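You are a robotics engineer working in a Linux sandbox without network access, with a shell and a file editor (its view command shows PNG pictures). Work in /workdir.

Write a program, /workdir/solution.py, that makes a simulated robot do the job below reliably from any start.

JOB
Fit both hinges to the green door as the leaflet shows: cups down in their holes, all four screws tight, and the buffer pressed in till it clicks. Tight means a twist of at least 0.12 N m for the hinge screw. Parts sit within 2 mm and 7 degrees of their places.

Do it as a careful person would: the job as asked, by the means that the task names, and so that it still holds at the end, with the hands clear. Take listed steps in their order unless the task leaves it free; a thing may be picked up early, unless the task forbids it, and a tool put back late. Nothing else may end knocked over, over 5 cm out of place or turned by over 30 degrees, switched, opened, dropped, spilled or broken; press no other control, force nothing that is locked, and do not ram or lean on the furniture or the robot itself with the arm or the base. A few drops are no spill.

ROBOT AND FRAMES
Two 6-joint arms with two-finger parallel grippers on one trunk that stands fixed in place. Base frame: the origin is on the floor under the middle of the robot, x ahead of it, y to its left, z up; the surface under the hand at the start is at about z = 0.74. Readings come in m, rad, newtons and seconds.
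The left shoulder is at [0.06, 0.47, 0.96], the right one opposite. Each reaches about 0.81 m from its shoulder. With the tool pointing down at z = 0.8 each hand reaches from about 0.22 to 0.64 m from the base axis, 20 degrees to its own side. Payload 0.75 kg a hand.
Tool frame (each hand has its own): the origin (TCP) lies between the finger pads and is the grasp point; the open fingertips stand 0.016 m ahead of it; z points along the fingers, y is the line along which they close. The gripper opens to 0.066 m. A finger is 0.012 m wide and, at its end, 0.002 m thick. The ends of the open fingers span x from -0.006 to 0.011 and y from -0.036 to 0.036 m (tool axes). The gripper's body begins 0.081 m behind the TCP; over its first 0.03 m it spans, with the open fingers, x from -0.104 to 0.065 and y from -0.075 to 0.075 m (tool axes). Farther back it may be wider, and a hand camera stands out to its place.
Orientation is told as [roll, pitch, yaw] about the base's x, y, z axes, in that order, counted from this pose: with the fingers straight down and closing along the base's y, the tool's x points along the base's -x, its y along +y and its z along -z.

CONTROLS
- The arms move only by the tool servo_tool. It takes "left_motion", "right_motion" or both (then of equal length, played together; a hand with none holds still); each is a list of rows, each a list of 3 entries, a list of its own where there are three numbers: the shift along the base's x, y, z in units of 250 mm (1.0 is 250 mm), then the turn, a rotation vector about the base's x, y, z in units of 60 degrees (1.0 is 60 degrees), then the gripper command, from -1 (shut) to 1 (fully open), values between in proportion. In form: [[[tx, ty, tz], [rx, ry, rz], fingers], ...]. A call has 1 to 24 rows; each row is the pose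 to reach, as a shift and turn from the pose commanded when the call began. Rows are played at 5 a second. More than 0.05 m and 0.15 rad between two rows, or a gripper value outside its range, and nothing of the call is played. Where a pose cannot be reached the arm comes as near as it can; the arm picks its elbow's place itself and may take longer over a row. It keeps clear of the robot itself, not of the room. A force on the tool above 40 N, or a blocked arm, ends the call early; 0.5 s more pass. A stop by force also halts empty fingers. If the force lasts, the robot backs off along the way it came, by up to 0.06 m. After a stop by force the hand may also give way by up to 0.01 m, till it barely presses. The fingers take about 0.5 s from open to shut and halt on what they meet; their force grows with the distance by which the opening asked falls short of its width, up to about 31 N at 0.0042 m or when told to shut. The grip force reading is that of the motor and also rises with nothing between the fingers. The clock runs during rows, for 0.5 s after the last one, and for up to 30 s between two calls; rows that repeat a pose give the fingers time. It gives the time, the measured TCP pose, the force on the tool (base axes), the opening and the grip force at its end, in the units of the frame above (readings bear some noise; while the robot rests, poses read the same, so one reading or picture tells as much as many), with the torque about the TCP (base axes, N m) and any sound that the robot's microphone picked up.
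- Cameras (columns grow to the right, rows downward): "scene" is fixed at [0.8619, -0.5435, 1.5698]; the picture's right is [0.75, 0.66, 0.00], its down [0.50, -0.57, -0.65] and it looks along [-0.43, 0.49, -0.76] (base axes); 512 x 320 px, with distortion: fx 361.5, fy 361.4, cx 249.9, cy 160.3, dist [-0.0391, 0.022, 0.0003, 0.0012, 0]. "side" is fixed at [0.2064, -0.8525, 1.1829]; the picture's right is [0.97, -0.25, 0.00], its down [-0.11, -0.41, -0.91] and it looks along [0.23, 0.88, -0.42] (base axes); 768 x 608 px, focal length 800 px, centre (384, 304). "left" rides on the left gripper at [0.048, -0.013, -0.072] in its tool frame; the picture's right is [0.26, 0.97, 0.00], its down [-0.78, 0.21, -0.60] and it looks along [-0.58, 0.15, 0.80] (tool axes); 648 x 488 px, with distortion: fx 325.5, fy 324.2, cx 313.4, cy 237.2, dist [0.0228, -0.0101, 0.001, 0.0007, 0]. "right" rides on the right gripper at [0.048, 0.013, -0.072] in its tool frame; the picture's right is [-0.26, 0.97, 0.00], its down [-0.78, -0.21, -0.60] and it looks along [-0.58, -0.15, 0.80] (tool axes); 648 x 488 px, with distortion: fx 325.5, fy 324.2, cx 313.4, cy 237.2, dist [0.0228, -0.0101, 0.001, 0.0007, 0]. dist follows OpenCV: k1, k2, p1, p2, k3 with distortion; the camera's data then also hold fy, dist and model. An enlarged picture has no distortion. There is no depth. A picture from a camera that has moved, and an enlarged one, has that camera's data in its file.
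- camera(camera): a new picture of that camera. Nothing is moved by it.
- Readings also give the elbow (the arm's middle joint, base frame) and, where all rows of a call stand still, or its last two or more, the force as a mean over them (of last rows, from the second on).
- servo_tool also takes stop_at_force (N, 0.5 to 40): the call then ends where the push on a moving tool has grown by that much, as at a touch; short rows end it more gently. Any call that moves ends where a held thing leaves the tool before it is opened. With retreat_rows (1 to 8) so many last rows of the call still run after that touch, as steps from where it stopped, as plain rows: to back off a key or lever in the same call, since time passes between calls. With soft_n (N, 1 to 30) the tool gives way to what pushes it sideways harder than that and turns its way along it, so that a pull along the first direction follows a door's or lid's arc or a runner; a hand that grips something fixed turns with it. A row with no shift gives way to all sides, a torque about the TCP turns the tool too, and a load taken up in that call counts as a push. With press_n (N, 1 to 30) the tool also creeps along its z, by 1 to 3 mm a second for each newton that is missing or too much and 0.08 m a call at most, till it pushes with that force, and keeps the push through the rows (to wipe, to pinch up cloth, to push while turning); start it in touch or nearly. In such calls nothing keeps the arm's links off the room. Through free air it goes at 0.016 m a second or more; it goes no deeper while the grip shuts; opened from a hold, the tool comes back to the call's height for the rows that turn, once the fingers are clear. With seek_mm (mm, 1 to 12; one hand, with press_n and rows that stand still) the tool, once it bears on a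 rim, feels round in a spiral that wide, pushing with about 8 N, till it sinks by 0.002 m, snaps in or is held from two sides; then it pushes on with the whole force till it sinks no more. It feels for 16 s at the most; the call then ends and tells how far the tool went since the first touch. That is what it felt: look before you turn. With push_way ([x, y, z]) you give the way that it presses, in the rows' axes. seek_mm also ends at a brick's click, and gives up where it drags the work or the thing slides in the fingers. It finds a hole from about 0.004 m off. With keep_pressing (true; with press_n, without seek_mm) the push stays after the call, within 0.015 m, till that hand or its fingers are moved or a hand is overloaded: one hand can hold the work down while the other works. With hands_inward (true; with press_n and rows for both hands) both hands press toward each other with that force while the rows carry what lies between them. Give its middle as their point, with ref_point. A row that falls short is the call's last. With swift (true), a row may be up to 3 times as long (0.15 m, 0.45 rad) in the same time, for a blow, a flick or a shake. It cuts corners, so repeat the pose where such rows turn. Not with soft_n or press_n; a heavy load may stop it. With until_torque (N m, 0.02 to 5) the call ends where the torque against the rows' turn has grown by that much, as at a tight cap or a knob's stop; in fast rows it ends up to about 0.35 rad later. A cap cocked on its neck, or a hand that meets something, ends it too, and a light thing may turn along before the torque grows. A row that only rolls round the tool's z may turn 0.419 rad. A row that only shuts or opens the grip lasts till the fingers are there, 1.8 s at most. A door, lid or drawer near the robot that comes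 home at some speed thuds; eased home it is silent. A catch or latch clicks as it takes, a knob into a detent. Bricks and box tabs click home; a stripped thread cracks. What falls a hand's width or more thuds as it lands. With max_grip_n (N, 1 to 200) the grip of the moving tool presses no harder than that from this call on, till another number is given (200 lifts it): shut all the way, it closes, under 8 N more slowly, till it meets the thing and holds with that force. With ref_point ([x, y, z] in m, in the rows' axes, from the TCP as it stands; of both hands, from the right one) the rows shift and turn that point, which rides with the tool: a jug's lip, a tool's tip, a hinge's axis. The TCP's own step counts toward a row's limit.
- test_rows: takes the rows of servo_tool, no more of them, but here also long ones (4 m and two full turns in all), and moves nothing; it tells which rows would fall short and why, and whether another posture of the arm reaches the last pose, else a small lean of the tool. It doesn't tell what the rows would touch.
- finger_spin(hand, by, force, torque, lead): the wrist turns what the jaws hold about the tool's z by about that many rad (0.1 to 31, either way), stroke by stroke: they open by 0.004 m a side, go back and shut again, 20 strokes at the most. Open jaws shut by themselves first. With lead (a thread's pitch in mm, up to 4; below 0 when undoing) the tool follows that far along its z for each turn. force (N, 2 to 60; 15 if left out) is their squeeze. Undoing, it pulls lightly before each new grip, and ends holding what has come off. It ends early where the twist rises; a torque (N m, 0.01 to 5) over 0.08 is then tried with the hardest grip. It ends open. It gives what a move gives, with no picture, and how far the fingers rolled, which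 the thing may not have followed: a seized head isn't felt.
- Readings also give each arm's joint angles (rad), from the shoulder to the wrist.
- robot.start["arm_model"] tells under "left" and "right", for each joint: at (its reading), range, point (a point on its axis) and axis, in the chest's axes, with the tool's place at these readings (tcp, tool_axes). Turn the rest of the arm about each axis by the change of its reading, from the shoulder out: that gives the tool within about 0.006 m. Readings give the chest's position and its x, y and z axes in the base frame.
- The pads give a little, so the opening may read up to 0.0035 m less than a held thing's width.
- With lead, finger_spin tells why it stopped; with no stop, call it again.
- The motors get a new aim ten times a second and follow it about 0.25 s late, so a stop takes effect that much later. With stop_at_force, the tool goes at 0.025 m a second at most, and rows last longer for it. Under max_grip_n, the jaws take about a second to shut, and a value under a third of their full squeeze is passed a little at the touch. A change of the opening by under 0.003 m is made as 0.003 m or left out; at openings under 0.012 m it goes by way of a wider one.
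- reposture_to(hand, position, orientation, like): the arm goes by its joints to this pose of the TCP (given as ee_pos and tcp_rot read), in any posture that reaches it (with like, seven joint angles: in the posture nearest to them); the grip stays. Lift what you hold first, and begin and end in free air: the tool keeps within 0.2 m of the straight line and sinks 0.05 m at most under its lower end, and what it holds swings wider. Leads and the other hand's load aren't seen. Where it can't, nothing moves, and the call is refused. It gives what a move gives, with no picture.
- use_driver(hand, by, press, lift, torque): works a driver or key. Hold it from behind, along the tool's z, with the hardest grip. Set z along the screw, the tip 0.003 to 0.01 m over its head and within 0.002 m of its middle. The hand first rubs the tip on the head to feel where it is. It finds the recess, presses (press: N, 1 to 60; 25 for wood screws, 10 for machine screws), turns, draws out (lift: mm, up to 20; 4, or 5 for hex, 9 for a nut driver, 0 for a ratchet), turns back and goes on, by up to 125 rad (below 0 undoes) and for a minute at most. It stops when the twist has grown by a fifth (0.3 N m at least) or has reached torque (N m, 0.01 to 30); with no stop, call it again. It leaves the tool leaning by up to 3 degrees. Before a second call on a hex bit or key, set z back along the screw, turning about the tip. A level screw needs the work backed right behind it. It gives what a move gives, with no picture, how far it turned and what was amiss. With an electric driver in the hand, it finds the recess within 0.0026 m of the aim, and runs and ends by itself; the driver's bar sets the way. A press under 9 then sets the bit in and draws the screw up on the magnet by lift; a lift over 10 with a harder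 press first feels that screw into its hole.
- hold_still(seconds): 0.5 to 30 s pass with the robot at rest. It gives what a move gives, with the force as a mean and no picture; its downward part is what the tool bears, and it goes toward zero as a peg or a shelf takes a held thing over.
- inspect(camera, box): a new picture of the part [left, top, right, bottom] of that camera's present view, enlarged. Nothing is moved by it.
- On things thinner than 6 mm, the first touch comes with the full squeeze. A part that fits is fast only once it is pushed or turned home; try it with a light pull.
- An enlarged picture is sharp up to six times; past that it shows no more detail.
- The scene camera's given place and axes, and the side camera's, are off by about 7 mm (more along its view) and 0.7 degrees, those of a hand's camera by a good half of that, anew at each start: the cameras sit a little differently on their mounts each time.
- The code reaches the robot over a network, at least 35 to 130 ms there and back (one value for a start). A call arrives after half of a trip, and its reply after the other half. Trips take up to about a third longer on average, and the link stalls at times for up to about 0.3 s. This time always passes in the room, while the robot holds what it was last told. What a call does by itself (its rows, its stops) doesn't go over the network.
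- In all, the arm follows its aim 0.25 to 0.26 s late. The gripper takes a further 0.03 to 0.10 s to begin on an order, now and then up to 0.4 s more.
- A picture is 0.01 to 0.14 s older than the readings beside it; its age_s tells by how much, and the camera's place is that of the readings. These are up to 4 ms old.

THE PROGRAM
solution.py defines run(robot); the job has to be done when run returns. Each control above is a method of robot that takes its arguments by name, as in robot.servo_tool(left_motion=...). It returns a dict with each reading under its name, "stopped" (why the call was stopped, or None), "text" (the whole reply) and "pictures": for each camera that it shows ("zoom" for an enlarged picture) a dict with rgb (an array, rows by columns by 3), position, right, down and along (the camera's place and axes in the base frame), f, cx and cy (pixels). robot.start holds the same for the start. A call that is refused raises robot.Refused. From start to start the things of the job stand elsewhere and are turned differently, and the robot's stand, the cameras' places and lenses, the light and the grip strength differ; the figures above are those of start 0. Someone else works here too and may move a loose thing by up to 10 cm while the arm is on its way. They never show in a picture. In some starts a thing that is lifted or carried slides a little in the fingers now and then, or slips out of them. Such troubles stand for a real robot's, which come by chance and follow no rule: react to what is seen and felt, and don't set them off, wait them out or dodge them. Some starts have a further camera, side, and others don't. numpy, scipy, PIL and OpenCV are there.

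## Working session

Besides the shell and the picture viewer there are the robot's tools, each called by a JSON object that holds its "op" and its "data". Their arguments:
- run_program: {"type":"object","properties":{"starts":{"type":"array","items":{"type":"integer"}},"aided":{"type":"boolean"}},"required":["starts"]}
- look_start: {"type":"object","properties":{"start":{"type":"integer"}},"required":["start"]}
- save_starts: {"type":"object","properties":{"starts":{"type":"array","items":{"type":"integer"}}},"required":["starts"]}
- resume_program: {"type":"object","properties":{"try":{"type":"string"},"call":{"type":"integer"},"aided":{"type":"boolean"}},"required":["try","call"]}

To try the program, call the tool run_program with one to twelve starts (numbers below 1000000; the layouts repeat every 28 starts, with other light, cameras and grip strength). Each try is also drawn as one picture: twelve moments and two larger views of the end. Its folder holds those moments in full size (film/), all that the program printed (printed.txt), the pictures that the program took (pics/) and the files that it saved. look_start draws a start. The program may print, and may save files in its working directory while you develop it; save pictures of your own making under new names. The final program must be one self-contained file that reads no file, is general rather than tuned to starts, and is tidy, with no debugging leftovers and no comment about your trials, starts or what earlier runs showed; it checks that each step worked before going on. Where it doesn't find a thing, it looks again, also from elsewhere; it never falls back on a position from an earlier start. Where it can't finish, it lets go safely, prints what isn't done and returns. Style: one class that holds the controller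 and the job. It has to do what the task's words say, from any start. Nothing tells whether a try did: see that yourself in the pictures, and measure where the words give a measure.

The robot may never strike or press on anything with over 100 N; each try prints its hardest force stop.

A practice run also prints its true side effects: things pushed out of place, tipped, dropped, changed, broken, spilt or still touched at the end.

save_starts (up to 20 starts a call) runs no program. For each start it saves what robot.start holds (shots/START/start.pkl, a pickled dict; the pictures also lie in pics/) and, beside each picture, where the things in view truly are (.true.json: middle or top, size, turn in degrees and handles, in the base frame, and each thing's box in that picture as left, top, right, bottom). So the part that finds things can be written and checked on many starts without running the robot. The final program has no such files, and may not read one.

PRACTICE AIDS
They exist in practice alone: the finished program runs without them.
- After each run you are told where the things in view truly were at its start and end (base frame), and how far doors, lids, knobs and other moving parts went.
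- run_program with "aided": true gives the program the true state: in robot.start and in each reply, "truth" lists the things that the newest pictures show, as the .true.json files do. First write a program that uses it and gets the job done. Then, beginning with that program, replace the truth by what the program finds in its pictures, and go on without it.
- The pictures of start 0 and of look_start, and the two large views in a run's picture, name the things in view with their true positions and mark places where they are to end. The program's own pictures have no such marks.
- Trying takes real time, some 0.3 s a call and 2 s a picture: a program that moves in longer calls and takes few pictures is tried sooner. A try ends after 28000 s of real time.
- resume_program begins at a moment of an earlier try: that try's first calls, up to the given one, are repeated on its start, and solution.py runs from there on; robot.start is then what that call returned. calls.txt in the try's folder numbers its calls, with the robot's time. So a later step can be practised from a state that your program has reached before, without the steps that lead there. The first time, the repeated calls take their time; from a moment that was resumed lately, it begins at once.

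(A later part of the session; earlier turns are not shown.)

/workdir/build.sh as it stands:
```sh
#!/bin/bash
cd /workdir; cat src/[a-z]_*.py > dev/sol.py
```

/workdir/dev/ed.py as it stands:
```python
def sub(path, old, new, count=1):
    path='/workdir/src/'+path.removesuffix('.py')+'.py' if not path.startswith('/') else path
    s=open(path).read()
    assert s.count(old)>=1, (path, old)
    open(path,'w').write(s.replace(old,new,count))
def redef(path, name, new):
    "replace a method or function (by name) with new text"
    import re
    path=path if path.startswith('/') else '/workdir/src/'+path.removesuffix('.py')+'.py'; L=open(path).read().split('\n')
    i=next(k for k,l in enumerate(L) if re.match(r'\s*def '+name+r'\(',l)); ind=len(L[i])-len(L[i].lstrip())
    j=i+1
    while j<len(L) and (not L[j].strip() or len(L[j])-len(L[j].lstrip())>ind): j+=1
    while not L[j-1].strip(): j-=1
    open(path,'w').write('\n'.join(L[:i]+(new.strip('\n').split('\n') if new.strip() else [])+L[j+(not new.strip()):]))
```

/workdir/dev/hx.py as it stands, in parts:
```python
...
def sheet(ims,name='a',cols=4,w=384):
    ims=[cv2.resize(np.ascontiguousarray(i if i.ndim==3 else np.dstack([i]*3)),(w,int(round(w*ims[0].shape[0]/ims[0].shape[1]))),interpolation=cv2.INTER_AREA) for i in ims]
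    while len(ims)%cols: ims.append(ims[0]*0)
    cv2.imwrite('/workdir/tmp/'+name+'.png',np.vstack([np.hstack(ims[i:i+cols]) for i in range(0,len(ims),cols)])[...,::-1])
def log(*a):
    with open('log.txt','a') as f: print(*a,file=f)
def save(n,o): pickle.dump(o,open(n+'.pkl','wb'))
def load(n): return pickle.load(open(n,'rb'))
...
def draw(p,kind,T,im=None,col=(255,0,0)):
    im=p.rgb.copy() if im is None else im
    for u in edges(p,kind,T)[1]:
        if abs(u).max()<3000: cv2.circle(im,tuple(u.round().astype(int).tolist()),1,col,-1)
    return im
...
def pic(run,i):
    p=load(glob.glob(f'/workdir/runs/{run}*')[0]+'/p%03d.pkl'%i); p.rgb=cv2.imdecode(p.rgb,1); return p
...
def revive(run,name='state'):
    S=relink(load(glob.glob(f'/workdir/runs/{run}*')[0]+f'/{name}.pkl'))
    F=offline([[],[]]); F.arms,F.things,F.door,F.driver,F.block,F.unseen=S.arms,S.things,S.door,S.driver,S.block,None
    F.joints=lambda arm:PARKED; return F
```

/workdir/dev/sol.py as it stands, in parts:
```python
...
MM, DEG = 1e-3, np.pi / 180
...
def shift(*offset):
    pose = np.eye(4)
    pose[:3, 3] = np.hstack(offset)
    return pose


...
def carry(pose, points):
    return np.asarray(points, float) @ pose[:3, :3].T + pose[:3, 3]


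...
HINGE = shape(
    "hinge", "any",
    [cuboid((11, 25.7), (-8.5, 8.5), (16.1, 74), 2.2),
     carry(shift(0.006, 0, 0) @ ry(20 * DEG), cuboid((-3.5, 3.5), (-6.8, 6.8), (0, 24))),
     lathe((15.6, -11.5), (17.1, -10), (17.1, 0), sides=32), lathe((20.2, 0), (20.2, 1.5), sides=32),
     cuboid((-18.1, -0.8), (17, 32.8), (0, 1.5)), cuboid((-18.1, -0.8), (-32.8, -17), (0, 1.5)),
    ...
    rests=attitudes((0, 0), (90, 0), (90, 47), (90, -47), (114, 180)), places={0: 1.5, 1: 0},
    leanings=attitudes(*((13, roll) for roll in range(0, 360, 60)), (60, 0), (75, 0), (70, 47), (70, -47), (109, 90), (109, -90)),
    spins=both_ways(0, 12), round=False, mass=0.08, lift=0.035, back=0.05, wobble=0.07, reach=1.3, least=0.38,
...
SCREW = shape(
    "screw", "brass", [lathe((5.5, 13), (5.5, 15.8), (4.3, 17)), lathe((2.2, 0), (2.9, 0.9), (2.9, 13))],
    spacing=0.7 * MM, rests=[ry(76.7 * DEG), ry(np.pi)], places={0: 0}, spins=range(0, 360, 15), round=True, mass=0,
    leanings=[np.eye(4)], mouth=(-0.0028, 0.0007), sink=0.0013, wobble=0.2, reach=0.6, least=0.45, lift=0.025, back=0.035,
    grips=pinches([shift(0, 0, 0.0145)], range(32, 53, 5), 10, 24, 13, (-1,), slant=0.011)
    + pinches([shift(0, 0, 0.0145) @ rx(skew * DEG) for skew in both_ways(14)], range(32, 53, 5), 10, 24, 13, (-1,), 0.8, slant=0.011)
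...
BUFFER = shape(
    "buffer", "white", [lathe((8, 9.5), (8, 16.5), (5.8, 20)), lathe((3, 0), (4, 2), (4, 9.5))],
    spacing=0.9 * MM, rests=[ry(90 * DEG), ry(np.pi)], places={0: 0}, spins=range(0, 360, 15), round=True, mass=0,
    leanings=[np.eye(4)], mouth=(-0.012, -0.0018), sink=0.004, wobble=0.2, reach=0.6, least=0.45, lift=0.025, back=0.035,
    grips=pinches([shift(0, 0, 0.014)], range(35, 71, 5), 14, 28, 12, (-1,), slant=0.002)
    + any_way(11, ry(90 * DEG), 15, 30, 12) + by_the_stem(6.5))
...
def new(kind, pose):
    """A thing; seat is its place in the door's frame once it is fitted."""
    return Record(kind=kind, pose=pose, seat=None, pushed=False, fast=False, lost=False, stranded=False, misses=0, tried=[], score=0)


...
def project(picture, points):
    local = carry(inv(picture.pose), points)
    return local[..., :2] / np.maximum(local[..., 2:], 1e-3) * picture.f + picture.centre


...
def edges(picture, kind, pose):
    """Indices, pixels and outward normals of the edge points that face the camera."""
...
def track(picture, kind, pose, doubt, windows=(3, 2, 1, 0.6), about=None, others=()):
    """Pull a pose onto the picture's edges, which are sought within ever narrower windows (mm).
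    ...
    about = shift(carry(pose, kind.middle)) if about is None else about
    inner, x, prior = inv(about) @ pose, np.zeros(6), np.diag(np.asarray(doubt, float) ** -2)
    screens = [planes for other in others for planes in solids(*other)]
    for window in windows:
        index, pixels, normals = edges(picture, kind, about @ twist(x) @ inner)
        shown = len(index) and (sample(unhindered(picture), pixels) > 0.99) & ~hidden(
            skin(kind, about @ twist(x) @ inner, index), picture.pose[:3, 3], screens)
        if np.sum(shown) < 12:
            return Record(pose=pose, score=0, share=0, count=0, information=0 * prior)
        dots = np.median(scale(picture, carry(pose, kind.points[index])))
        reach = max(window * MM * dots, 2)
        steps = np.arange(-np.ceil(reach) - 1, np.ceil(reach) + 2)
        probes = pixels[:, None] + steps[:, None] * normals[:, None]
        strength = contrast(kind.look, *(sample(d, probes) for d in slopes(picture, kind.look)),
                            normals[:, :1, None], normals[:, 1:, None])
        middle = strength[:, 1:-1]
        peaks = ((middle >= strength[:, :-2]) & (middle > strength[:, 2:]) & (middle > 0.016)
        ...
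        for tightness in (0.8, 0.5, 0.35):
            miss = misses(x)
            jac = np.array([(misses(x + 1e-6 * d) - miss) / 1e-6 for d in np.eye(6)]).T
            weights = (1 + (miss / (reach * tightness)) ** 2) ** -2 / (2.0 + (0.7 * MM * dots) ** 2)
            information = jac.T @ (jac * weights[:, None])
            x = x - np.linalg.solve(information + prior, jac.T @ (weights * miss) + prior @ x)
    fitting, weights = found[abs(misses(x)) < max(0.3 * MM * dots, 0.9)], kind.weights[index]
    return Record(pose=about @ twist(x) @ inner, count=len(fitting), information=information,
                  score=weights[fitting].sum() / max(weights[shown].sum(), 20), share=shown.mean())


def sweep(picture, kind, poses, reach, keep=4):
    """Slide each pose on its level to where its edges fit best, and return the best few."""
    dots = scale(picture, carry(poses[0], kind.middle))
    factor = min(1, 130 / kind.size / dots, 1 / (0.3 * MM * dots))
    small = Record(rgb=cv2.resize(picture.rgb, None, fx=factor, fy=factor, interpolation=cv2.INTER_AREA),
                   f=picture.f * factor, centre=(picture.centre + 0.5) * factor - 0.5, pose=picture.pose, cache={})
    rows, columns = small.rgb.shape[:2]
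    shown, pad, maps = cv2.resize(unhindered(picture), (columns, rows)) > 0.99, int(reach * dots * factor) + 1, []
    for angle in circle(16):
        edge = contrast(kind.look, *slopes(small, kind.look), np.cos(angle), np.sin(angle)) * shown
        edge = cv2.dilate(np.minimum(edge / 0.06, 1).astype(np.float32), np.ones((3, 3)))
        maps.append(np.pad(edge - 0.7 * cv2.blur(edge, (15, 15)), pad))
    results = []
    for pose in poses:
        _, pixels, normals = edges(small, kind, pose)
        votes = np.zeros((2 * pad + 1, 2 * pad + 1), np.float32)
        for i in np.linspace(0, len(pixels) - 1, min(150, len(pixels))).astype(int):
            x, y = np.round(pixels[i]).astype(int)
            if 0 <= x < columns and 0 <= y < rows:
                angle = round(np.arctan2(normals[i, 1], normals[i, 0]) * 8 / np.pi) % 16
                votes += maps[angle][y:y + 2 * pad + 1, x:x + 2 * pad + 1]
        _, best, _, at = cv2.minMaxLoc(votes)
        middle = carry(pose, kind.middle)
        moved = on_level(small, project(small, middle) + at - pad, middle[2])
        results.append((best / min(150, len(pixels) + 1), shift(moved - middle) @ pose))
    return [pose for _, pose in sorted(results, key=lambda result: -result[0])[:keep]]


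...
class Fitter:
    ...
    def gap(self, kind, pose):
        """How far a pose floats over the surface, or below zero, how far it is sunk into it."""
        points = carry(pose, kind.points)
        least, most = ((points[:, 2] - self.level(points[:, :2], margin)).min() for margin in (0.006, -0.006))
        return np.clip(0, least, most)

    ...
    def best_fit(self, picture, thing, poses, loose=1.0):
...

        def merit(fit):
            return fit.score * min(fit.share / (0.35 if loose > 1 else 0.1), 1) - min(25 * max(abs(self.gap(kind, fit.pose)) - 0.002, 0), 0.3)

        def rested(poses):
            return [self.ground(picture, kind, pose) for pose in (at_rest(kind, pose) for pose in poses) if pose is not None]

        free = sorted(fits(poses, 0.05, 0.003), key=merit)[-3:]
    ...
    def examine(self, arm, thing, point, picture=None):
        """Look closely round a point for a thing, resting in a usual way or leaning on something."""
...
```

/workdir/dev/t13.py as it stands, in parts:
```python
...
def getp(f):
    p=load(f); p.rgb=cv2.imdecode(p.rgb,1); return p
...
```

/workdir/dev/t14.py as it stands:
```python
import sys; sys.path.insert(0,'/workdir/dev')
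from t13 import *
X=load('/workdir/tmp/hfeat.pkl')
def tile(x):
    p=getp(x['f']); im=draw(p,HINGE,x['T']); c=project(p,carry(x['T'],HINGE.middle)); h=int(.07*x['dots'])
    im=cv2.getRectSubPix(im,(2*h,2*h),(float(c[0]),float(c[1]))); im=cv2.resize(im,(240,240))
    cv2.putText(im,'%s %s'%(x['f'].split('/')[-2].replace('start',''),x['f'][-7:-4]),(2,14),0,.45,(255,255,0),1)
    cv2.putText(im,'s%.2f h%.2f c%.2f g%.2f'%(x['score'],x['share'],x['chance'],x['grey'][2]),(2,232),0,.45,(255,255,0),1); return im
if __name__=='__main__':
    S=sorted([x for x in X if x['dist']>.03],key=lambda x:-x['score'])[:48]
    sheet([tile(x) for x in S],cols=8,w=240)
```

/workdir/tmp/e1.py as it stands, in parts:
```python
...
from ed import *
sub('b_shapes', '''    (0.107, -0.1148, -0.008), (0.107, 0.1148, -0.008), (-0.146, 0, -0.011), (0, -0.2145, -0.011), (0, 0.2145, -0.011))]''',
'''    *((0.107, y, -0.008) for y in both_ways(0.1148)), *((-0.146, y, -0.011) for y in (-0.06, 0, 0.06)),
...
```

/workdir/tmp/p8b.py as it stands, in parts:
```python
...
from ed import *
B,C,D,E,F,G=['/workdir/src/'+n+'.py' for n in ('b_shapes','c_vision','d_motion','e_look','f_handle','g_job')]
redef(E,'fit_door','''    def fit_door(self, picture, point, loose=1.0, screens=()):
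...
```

View /workdir/tmp/a.png

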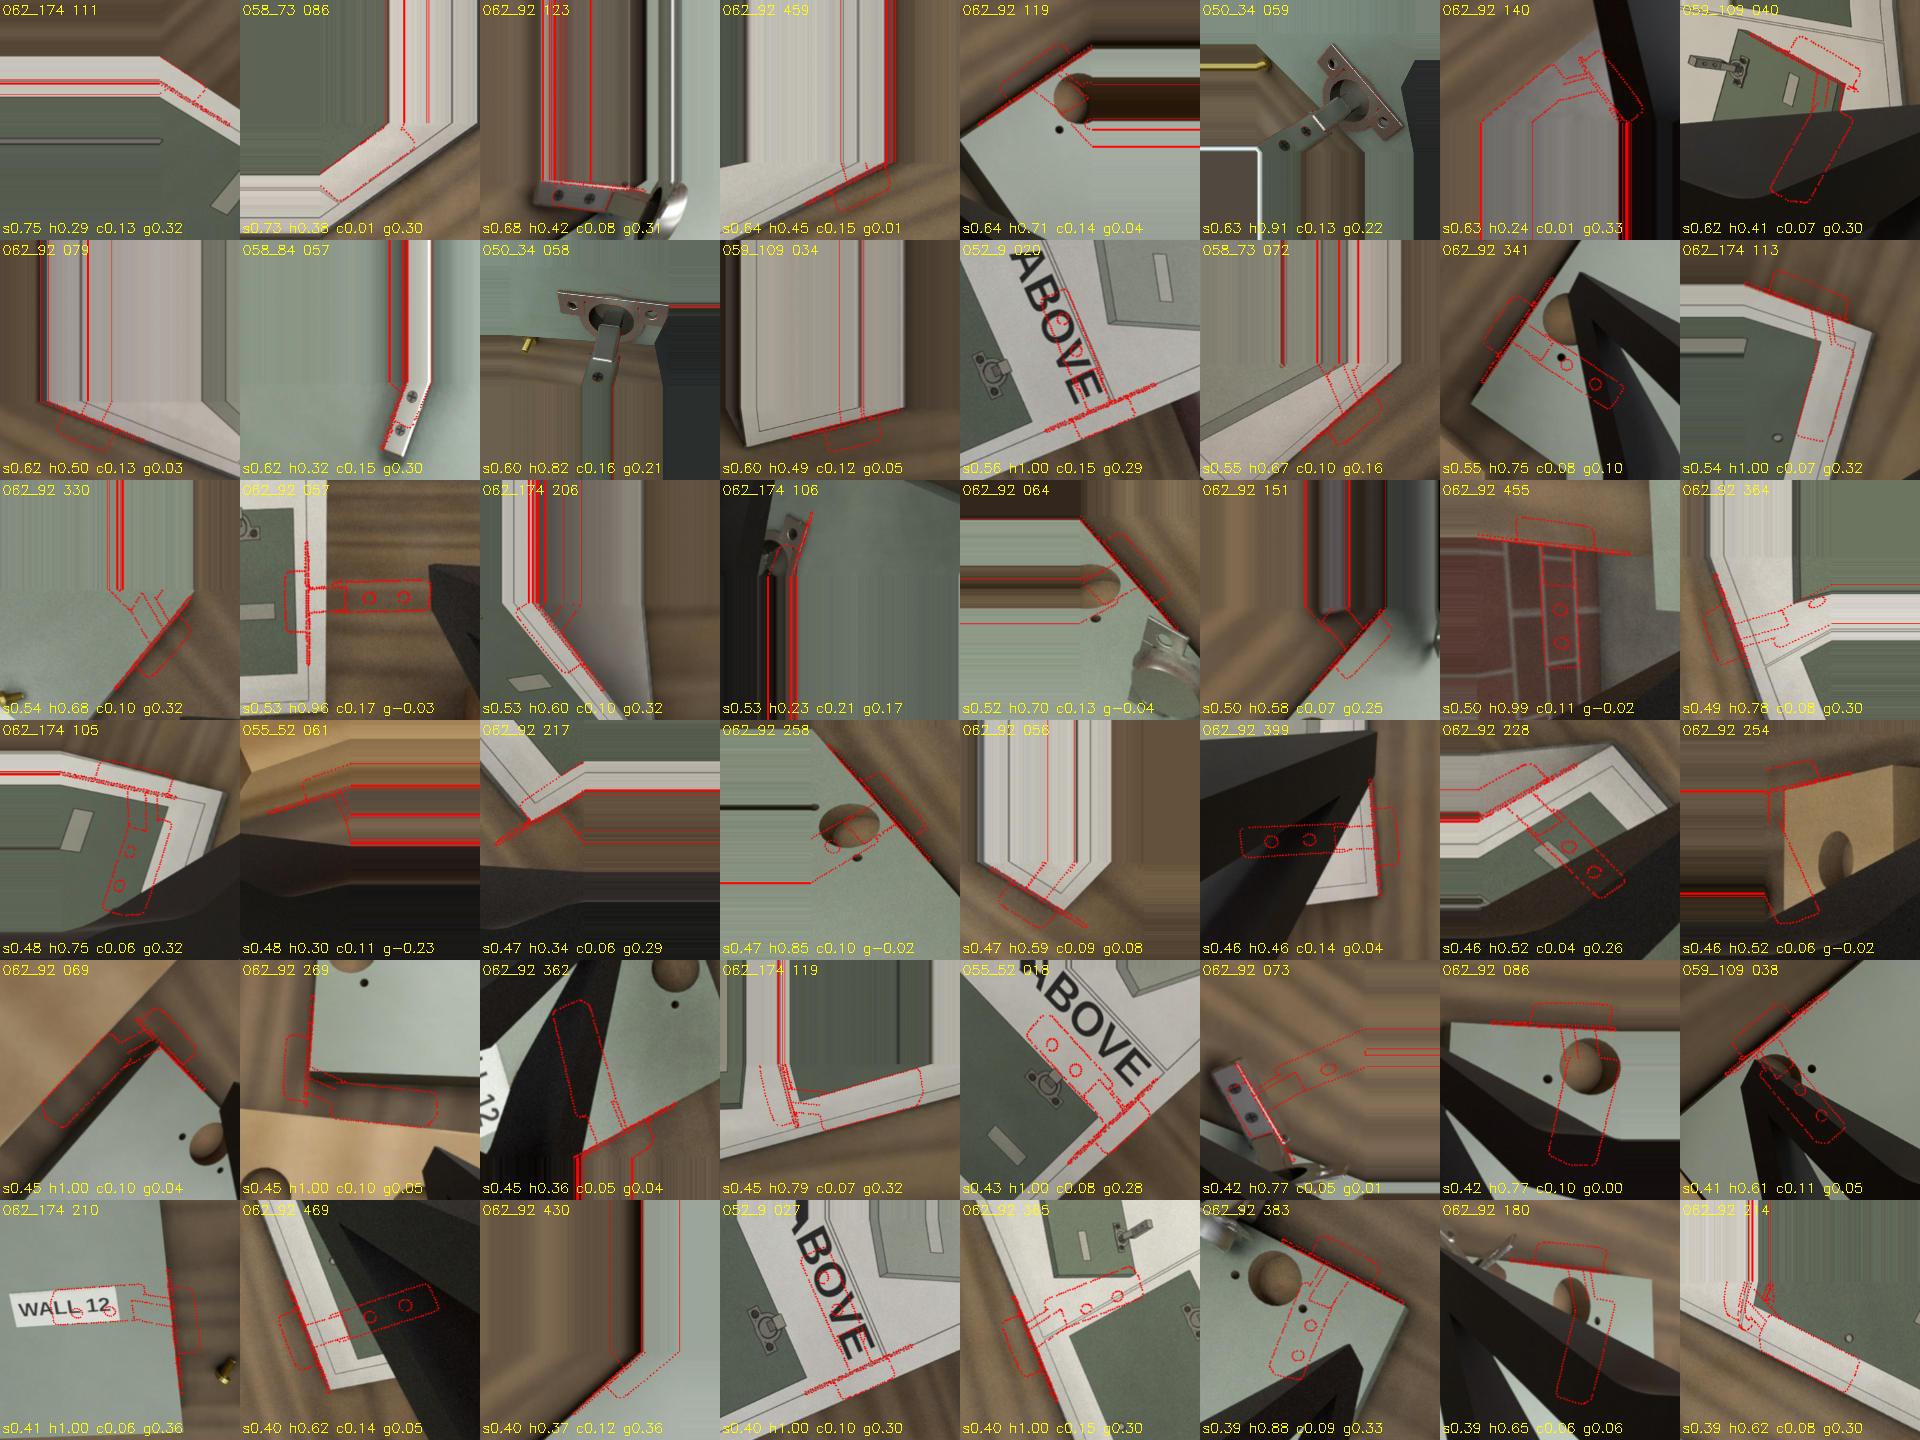

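```bash
cd /workdir && cat > tmp/e2.py <<'EOF'
import sys; sys.path.insert(0,'/workdir/dev')
from ed import *
sub('c_vision','''            return Record(pose=pose, score=0, share=0, count=0, information=0 * prior)''',
'''            return Record(pose=pose, score=0, share=0, count=0, information=0 * prior, matched=np.zeros(0, bool), index=index[:0])''')
sub('c_vision','''                  score=weights[fitting].sum() / max(weights[shown].sum(), 20), share=shown.mean())''',
'''                  score=weights[fitting].sum() / max(weights[shown].sum(), 20), share=shown.mean(),
                  index=index, matched=np.isin(np.arange(len(index)), fitting), shown=shown, normals=normals)''')
EOF
python tmp/e2.py && ./build.sh && cat > dev/t15.py <<'EOF'
import sys; sys.path.insert(0,'/workdir/dev')
from t13 import *
def f2(x):
    p=getp(x['f']); fit=track(p,HINGE,x['T'],[.002,.002,.002,.0002,.0002,.0002],(.8,.6))
    if not len(fit.index): return None
    return dict(x,z=HINGE.points[fit.index],m=fit.matched,sh=fit.shown,nr=fit.normals,score=fit.score)
if __name__=='__main__':
    with Pool(2) as P: X=[x for x in P.map(f2,load('/workdir/tmp/hfeat.pkl'),8) if x]
    save('/workdir/tmp/hfeat2',X)
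EOF
python dev/t15.py; cat > dev/t16.py <<'EOF'
import sys; sys.path.insert(0,'/workdir/dev')
from t14 import *
X=load('/workdir/tmp/hfeat2.pkl')
def parts(x):
    z=x['z'][:,2]; return [z>.016,(z<=.016)]
def ev(x):
    z=x['z'][:,2]; m=x['m']; nr=x['nr']
    arm=m[z>.016].mean() if (z>.016).any() else 0
    rest=z<=.016
    # weakest direction
    M=nr[m].T@nr[m]; A=nr.T@nr
    import scipy.linalg as L
    w=L.eigh(M,A+1e-6*np.eye(2))[0][0]
    # per part, weakest direction
    ws=[]
    for g in (z>.016,rest):
        M=nr[m&g].T@nr[m&g]; A=nr[g].T@nr[g]; ws.append(L.eigh(M,A+2*np.eye(2))[0])
    return dict(arm=arm,low=m[rest].mean() if rest.any() else 0,w=w,wa=ws[0][0],wl=ws[1][0],mean4=np.mean(ws),geo4=np.prod(np.maximum(ws,1e-3))**.25,minp=min(arm,m[rest].mean() if rest.any() else 0))
T=[x for x in X if x['dist']<.015 and x['share']>.6]; Fa=[x for x in X if x['dist']>.03 and x['score']>.36 and '050_' not in x['f']]
for name,S in (('true',T),('false',Fa)):
    E=[ev(x) for x in S]; print(name,len(S))
    for k in E[0]: print('  ',k,np.percentile([e[k] for e in E],[0,1,2,5,25,50,75,90,95,100]).round(2))
S=sorted(T,key=lambda x:ev(x)['geo4'])[:16]+sorted(Fa,key=lambda x:-ev(x)['geo4'])[:8]
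for x in S: x['chance']=ev(x)['geo4']
sheet([tile(x) for x in S],cols=8,w=240)
EOF
python dev/t16.py
```

```text
true 719
   arm [0.02 0.2  0.25 0.32 0.48 0.58 0.66 0.72 0.76 0.87]
   low [0.27 0.31 0.35 0.42 0.52 0.6  0.67 0.71 0.73 0.78]
   w [0.11 0.3  0.34 0.39 0.48 0.54 0.6  0.63 0.66 0.75]
   wa [-0.    0.06  0.1   0.2   0.36  0.45  0.54  0.62  0.68  0.83]
   wl [0.16 0.22 0.26 0.32 0.43 0.53 0.61 0.65 0.67 0.76]
   mean4 [0.16 0.31 0.36 0.42 0.5  0.56 0.61 0.65 0.67 0.74]
   geo4 [0.07 0.22 0.31 0.38 0.48 0.54 0.6  0.65 0.67 0.73]
   minp [0.02 0.2  0.25 0.31 0.44 0.51 0.58 0.63 0.66 0.74]
false 57
   arm [0.   0.   0.   0.   0.   0.03 0.26 0.49 0.67 0.76]
   low [0.   0.   0.01 0.08 0.33 0.44 0.56 0.65 0.68 0.76]
   w [0.   0.   0.   0.   0.01 0.03 0.08 0.33 0.4  0.5 ]
   wa [-0.   -0.   -0.    0.    0.    0.    0.02  0.03  0.06  0.18]
   wl [0.   0.   0.   0.   0.   0.02 0.05 0.15 0.21 0.27]
   mean4 [0.06 0.07 0.07 0.07 0.14 0.19 0.24 0.29 0.33 0.42]
   geo4 [0.   0.   0.   0.   0.01 0.02 0.06 0.12 0.13 0.34]
   minp [0.   0.   0.   0.   0.   0.01 0.08 0.33 0.4  0.49]
```

View /workdir/tmp/a.png

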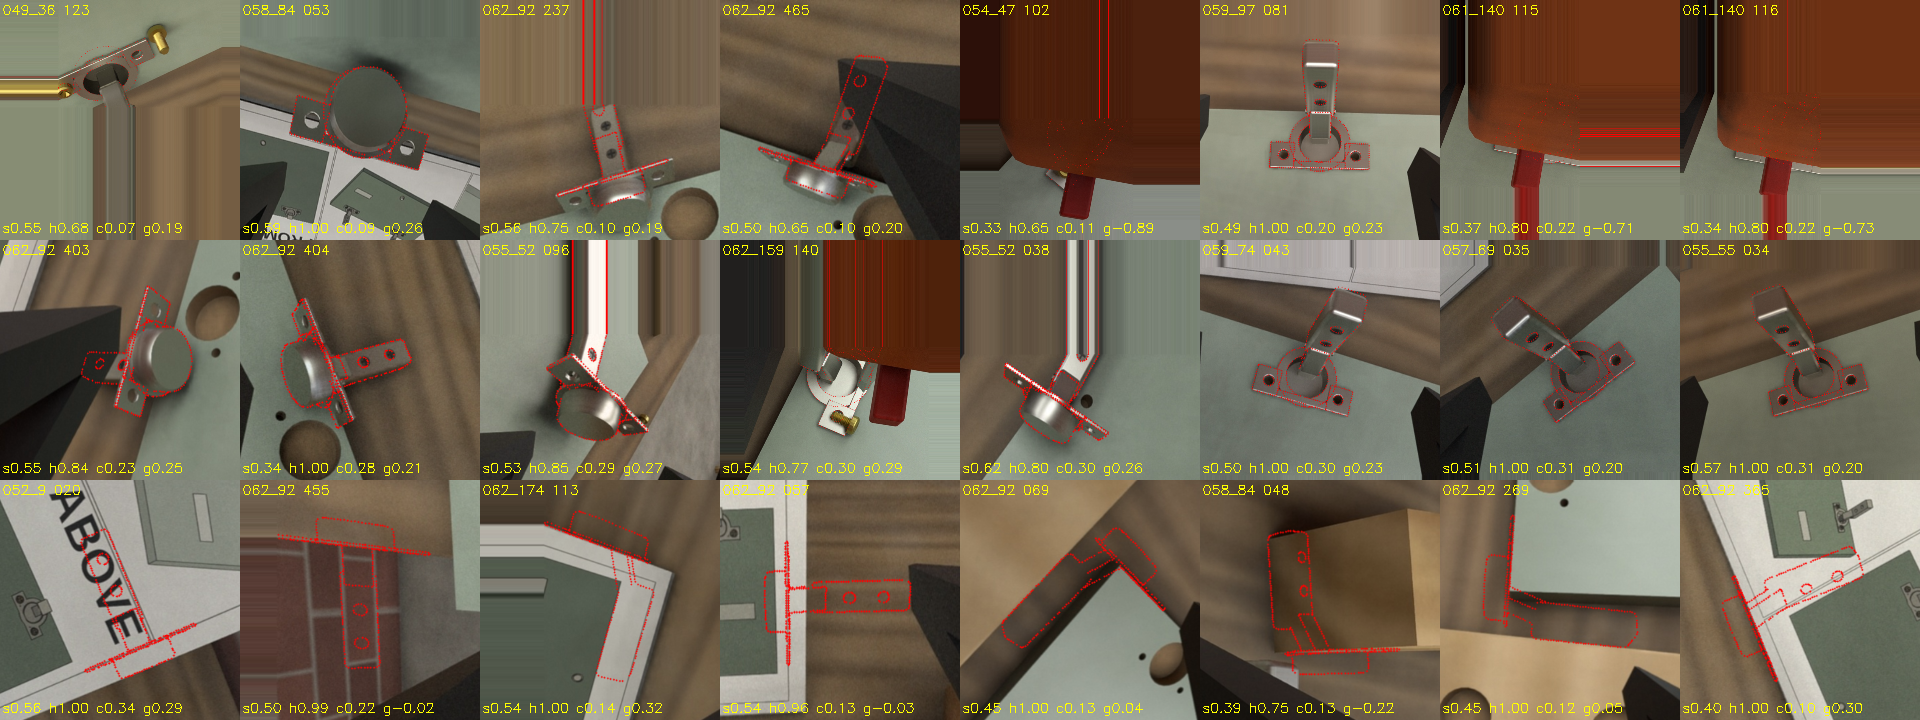

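```bash
cd /workdir && cp dev/sol.py tmp/sol_old.py && cat > tmp/e3.py <<'EOF'
import sys; sys.path.insert(0,'/workdir/dev')
from ed import *
sub('c_vision','''information=0 * prior, matched=np.zeros(0, bool), index=index[:0])''','''information=0 * prior, evenness=0)''')
sub('c_vision','''share=shown.mean(),
                  index=index, matched=np.isin(np.arange(len(index)), fitting), shown=shown, normals=normals)''',
'''share=shown.mean(),
                  evenness=evenness(normals, fitting, kind.points[index, 2] > 0.016))


def evenness(normals, fitting, upper):
    """The geometric mean of the shares of edges that fit, in two directions and in two parts of a thing."""
    fits = np.isin(np.arange(len(normals)), fitting)
    return np.prod([max(np.linalg.det(normals[part & fits].T @ normals[part & fits]), 0)
                    / np.linalg.det(normals[part].T @ normals[part] + 2 * np.eye(2)) for part in (upper, ~upper)]) ** 0.25''')
sub('e_look','''        def merit(fit):
            return fit.score * min(fit.share / (0.35 if loose > 1 else 0.1), 1) - min(25 * max(abs(self.gap(kind, fit.pose)) - 0.002, 0), 0.3)
''','''        def merit(fit):
            score = fit.score * min(fit.share / (0.35 if loose > 1 else 0.1), 1)
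            if kind is HINGE and loose > 1:               # its flange alone fits any straight edge
                score = min(score, fit.evenness + 0.1)
            return score - np.clip(25 * (abs(self.gap(kind, fit.pose)) - 0.002), 0, 0.3)
''')
sub('b_shapes','''(60, 0), (75, 0), (70, 47), (70, -47), (109, 90), (109, -90)),''','''(60, 0), (75, 0), (100, 0), (112, 0), (100, 180), (130, 180),
                       *((lean, sense * roll) for lean, roll in ((70, 47), (105, 22), (105, 47), (109, 90)) for sense in (1, -1))),''')
EOF
python tmp/e3.py && ./build.sh && cat > dev/t17.py <<'EOF'
# re-run hinge examines of runs offline
import sys,re; sys.path.insert(0,'/workdir/dev')
from hx import *
from multiprocessing import Pool
def job(a):
    run,f,pt=a
    F=revive(run); p=load(f); p.rgb=cv2.imdecode(p.rgb,1)
    F.things=[t for t in F.things if t.kind not in (HINGE,SCREW,BUFFER)]
    for t in p.truth:
        if t['name']=='wall unit door': pass
    th=new(HINGE,None); t0=time.time(); r=F.examine(None,th,np.array(pt),p)
    tr=[t for t in p.truth if t['name']=='concealed hinge']
    near=min([norm((np.array(t['centre'])-pt)[:2]) for t in tr],default=1)
    d=min([norm(carry(th.pose,HINGE.middle)-t['centre']) for t in tr],default=1) if r else -1
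    return f,r,th.score,near,d,th.pose,time.time()-t0
def jobs(run,lo=0,hi=9999):
    d=glob.glob(f'/workdir/runs/{run}*')[0]
    ex={int(m[1]):(m[2],m[3]) for m in re.finditer(r'^ *(\d+) examine hinge \[.*\] (True|False) (\S+)',open(d+'/log.txt').read(),re.M)}
    out=[]
    for f in sorted(glob.glob(d+'/p[0-9]*.pkl')):
        p=load(f)
        if p.n in ex and p.point is not None and lo<=p.n<=hi: out.append(((run,f,p.point),ex[p.n]))
    return out
if __name__=='__main__':
    J=jobs(sys.argv[1],*map(int,sys.argv[2:4]))
    with Pool(2) as P: R=P.map(job,[j[0] for j in J])
    for (a,old),r in zip(J,R):
        if r[3]<.05 or r[1]: print(r[0][-7:-4],'old',*old,'new',r[1],'%.2f near %.0f d %.0f t %.1f'%(r[2],r[3]*1e3,r[4]*1e3,r[6]))
    print(len(J),'old accepted',sum(o[0]=='True' for _,o in J)); save('/workdir/tmp/t17',R)
EOF
time python dev/t17.py 062_start92 210 560
```

```text
Still running in the background as job /tmp/bash_jobs.1000/aa4c98bceab2 (pid 16968).
```

```bash
sleep 20; top -bn1 | head -12; cat /tmp/bash_jobs.1000/aa4c98bceab2/stdout /tmp/bash_jobs.1000/aa4c98bceab2/stderr
```

```text
top - 14:42:55 up 17:38,  0 users,  load average: 1.57, 1.85, 1.38
Tasks: 81 total, 1 running, 79 sleep, 0 d-sleep, 0 stopped, 1 zombie
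%Cpu(s):  0.0 us,  2.4 sy,  0.0 ni, 95.2 id,  2.4 wa,  0.0 hi,  0.0 si,  0.0 st 
MiB Mem :   3984.7 total,   3171.4 free,    403.1 used,    678.1 buff/cache     
MiB Swap:      0.0 total,      0.0 free,      0.0 used.   3581.7 avail Mem 

  PID USER      PR  NI    VIRT    RES    SHR S  %CPU  %MEM     TIME+ COMMAND
    1 root      10 -10   67908  15316  10036 S   4.9   0.4   5:16.14 process_a+
    2 root      20   0       0      0      0 S   0.0   0.0   0:00.03 kthreadd
    3 root      20   0       0      0      0 S   0.0   0.0   0:00.00 pool_work+
    4 root       0 -20       0      0      0 I   0.0   0.0   0:00.00 kworker/R+
    5 root       0 -20       0      0      0 I   0.0   0.0   0:00.00 kworker/R+
045 old False 0.16 new True 0.47 near 19 d 8 t 11.6
049 old False 0.25 new False 0.21 near 37 d -1000 t 10.9
053 old False 0.28 new False 0.36 near 24 d -1000 t 7.4
059 old False 0.16 new False 0.13 near 44 d -1000 t 7.3
073 old True 0.40 new False 0.17 near 13 d -1000 t 10.9
074 old True 0.54 new True 0.50 near 38 d 9 t 11.5
077 old False 0.35 new False 0.17 near 13 d -1000 t 8.5
114 old True 0.54 new True 0.53 near 15 d 8 t 11.3
115 old False 0.19 new True 0.48 near 8 d 9 t 12.6
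123 old True 0.64 new False 0.20 near 24 d -1000 t 9.7
124 old False 0.27 new True 0.52 near 34 d 8 t 8.3
151 old True 0.50 new False 0.20 near 34 d -1000 t 8.3
152 old False 0.31 new True 0.50 near 45 d 8 t 8.1
155 old True 0.53 new True 0.52 near 13 d 8 t 9.2
156 old True 0.54 new True 0.52 near 7 d 7 t 9.3
158 old True 0.54 new False 0.19 near 7 d -1000 t 8.1
159 old False 0.22 new True 0.52 near 8 d 8 t 7.1
161 old False 0.23 new False 0.21 near 38 d -1000 t 6.7
165 old False 0.26 new False 0.22 near 38 d -1000 t 6.3
166 old False 0.23 new True 0.56 near 24 d 8 t 6.5
169 old True 0.48 new True 0.44 near 35 d 7 t 6.2
170 old True 0.55 new True 0.55 near 7 d 7 t 6.3
172 old False 0.22 new False 0.22 near 7 d -1000 t 8.5
174 old False 0.21 new False 0.21 near 38 d -1000 t 7.4
178 old False 0.24 new False 0.19 near 19 d -1000 t 11.5
183 old True 0.43 new True 0.41 near 42 d 8 t 8.4
184 old False 0.23 new True 0.49 near 8 d 8 t 10.4
191 old True 0.40 new True 0.39 near 17 d 8 t 7.2
192 old True 0.55 new True 0.55 near 10 d 8 t 6.6
203 old True 0.56 new True 0.55 near 23 d 8 t 6.4
204 old False 0.37 new True 0.53 near 8 d 9 t 6.8
208 old False 0.35 new True 0.51 near 14 d 8 t 10.3
226 old False 0.20 new True 0.51 near 28 d 8 t 7.2
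133 old accepted 33

real	9m58.687s
user	19m29.969s
sys	0m1.172s
```

```bash
cd /workdir && python -c "
import sys; sys.path.insert(0,'dev')
from hx import *
R={r[0][-7:-4]:r for r in load('tmp/t17.pkl')}
ims=[]
for k in '049 053 073 077 123 151 158 161 172 174 178 170'.split():
    p=pic('062_start92',int(k)); im=draw(p,HINGE,R['170'][5]); cv2.putText(im,k,(5,30),0,1,(255,255,0),2); ims.append(im)
sheet(ims,cols=4,w=400)
T=R['170'][5]; print(np.arccos(T[2,2])/DEG,T.round(2))
"
```

```text
109.55507394382069 [[ 0.52 -0.57  0.64  0.63]
 [-0.71  0.13  0.69 -0.02]
 [-0.47 -0.82 -0.33  0.78]
 [ 0.    0.    0.    1.  ]]
```

View /workdir/tmp/a.png

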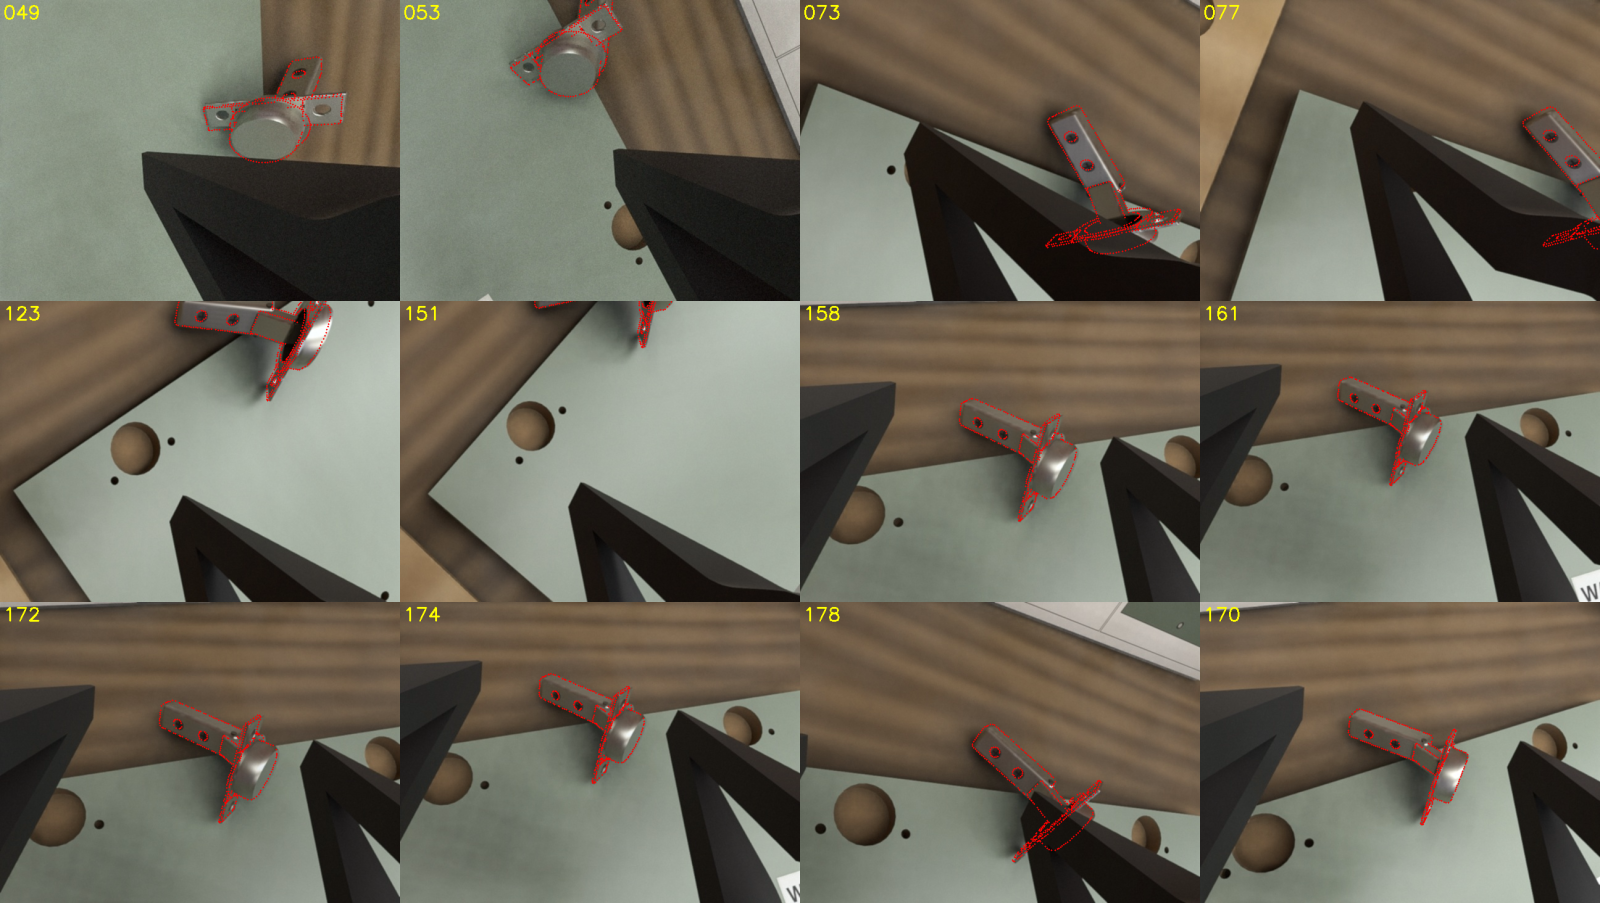

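```bash
cd /workdir && cat > tmp/e4.py <<'EOF'
import sys; sys.path.insert(0,'/workdir/dev')
from ed import *
sub('c_vision','''        _, pixels, normals = edges(small, kind, pose)
        votes = np.zeros((2 * pad + 1, 2 * pad + 1), np.float32)
        for i in np.linspace(0, len(pixels) - 1, min(150, len(pixels))).astype(int):
            x, y = np.round(pixels[i]).astype(int)
            if 0 <= x < columns and 0 <= y < rows:
                angle = round(np.arctan2(normals[i, 1], normals[i, 0]) * 8 / np.pi) % 16
                votes += maps[angle][y:y + 2 * pad + 1, x:x + 2 * pad + 1]
        _, best, _, at = cv2.minMaxLoc(votes)
''','''        index, pixels, normals = (part[::len(part) // 180 + 1] for part in edges(small, kind, pose))
        angles = np.round(np.arctan2(normals[:, 1], normals[:, 0]) * 8 / np.pi).astype(int) % 16
        groups = np.zeros(len(index), int)
        if kind is HINGE:                                 # its arm and its cup both have to fit, along and across
            along = np.diff(project(small, carry(pose, [[0, 0, 0], [0, 0, 0.07]])), axis=0)[0]
            groups = 2 * (kind.points[index, 2] > 0.016) + (abs(normals @ along) > 0.7 * norm(along))
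        counts, votes = np.bincount(groups, minlength=1), np.zeros((4, 2 * pad + 1, 2 * pad + 1), np.float32)
        for (x, y), angle, group in zip(np.round(pixels).astype(int).tolist(), angles, groups):
            if 0 <= x < columns and 0 <= y < rows:
                votes[group] += maps[angle][y:y + 2 * pad + 1, x:x + 2 * pad + 1]
        shares = np.sqrt(np.maximum(votes[:len(counts)] / (counts[:, None, None] + 1), 0))
        _, best, _, at = cv2.minMaxLoc(np.average(shares, 0, np.sqrt(counts) + 1e-9))
''')
sub('c_vision','results.append((best / min(150, len(pixels) + 1), shift(moved - middle) @ pose))','results.append((best, shift(moved - middle) @ pose))')
sub('b_shapes','''(60, 0), (75, 0), (100, 0), (112, 0), (100, 180), (130, 180),
                       *((lean, sense * roll) for lean, roll in ((70, 47), (105, 22), (105, 47), (109, 90)) for sense in (1, -1))),''',
'''(60, 0), (75, 0), (70, 47), (70, -47), (100, 180), (130, 180),
                       *((107, roll) for roll in range(-90, 91, 30))),''')
EOF
python tmp/e4.py && ./build.sh && sed -i 's/if p.n in ex and p.point is not None and lo<=p.n<=hi:/if p.n in ex and p.point is not None and lo<=p.n<=hi and (os.environ.get("ALL") or min([norm((np.array(t["centre"])-p.point)[:2]) for t in p.truth if t["name"]=="concealed hinge"],default=1)<.045):/' dev/t17.py && export OMP_NUM_THREADS=1 OPENBLAS_NUM_THREADS=1 && time python dev/t17.py 062_start92 210 560
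```

```text
045 old False 0.16 new True 0.48 near 19 d 8 t 9.7
049 old False 0.25 new True 0.48 near 37 d 8 t 6.3
053 old False 0.28 new False 0.36 near 24 d -1000 t 5.9
059 old False 0.16 new False 0.17 near 44 d -1000 t 5.8
073 old True 0.40 new False 0.17 near 13 d -1000 t 6.1
074 old True 0.54 new True 0.52 near 38 d 9 t 8.5
077 old False 0.35 new False 0.16 near 13 d -1000 t 5.8
114 old True 0.54 new True 0.53 near 15 d 8 t 6.6
115 old False 0.19 new True 0.47 near 8 d 9 t 6.2
123 old True 0.64 new False 0.24 near 24 d -1000 t 6.0
124 old False 0.27 new True 0.51 near 34 d 8 t 6.5
151 old True 0.50 new False 0.17 near 34 d -1000 t 6.2
152 old False 0.31 new True 0.51 near 45 d 8 t 8.4
155 old True 0.53 new True 0.51 near 13 d 8 t 8.7
156 old True 0.54 new True 0.52 near 7 d 7 t 6.7
158 old True 0.54 new True 0.53 near 7 d 8 t 6.5
159 old False 0.22 new True 0.51 near 8 d 8 t 6.4
161 old False 0.23 new False 0.22 near 38 d -1000 t 7.6
165 old False 0.26 new False 0.23 near 38 d -1000 t 6.7
166 old False 0.23 new True 0.56 near 24 d 8 t 8.6
169 old True 0.48 new True 0.46 near 35 d 7 t 8.8
170 old True 0.55 new True 0.54 near 7 d 7 t 6.6
172 old False 0.22 new True 0.50 near 7 d 8 t 6.1
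174 old False 0.21 new False 0.18 near 38 d -1000 t 7.9
178 old False 0.24 new False 0.18 near 19 d -1000 t 7.2
183 old True 0.43 new True 0.41 near 42 d 8 t 7.6
184 old False 0.23 new True 0.50 near 8 d 8 t 6.6
191 old True 0.40 new False 0.28 near 17 d -1000 t 6.2
192 old True 0.55 new True 0.55 near 10 d 8 t 8.1
203 old True 0.56 new True 0.55 near 23 d 8 t 8.4
204 old False 0.37 new True 0.53 near 8 d 9 t 6.5
208 old False 0.35 new True 0.51 near 14 d 8 t 7.6
226 old False 0.20 new True 0.51 near 28 d 8 t 8.9
33 old accepted 14
real	2m11.407s
user	3m55.404s
sys	0m0.735s
```

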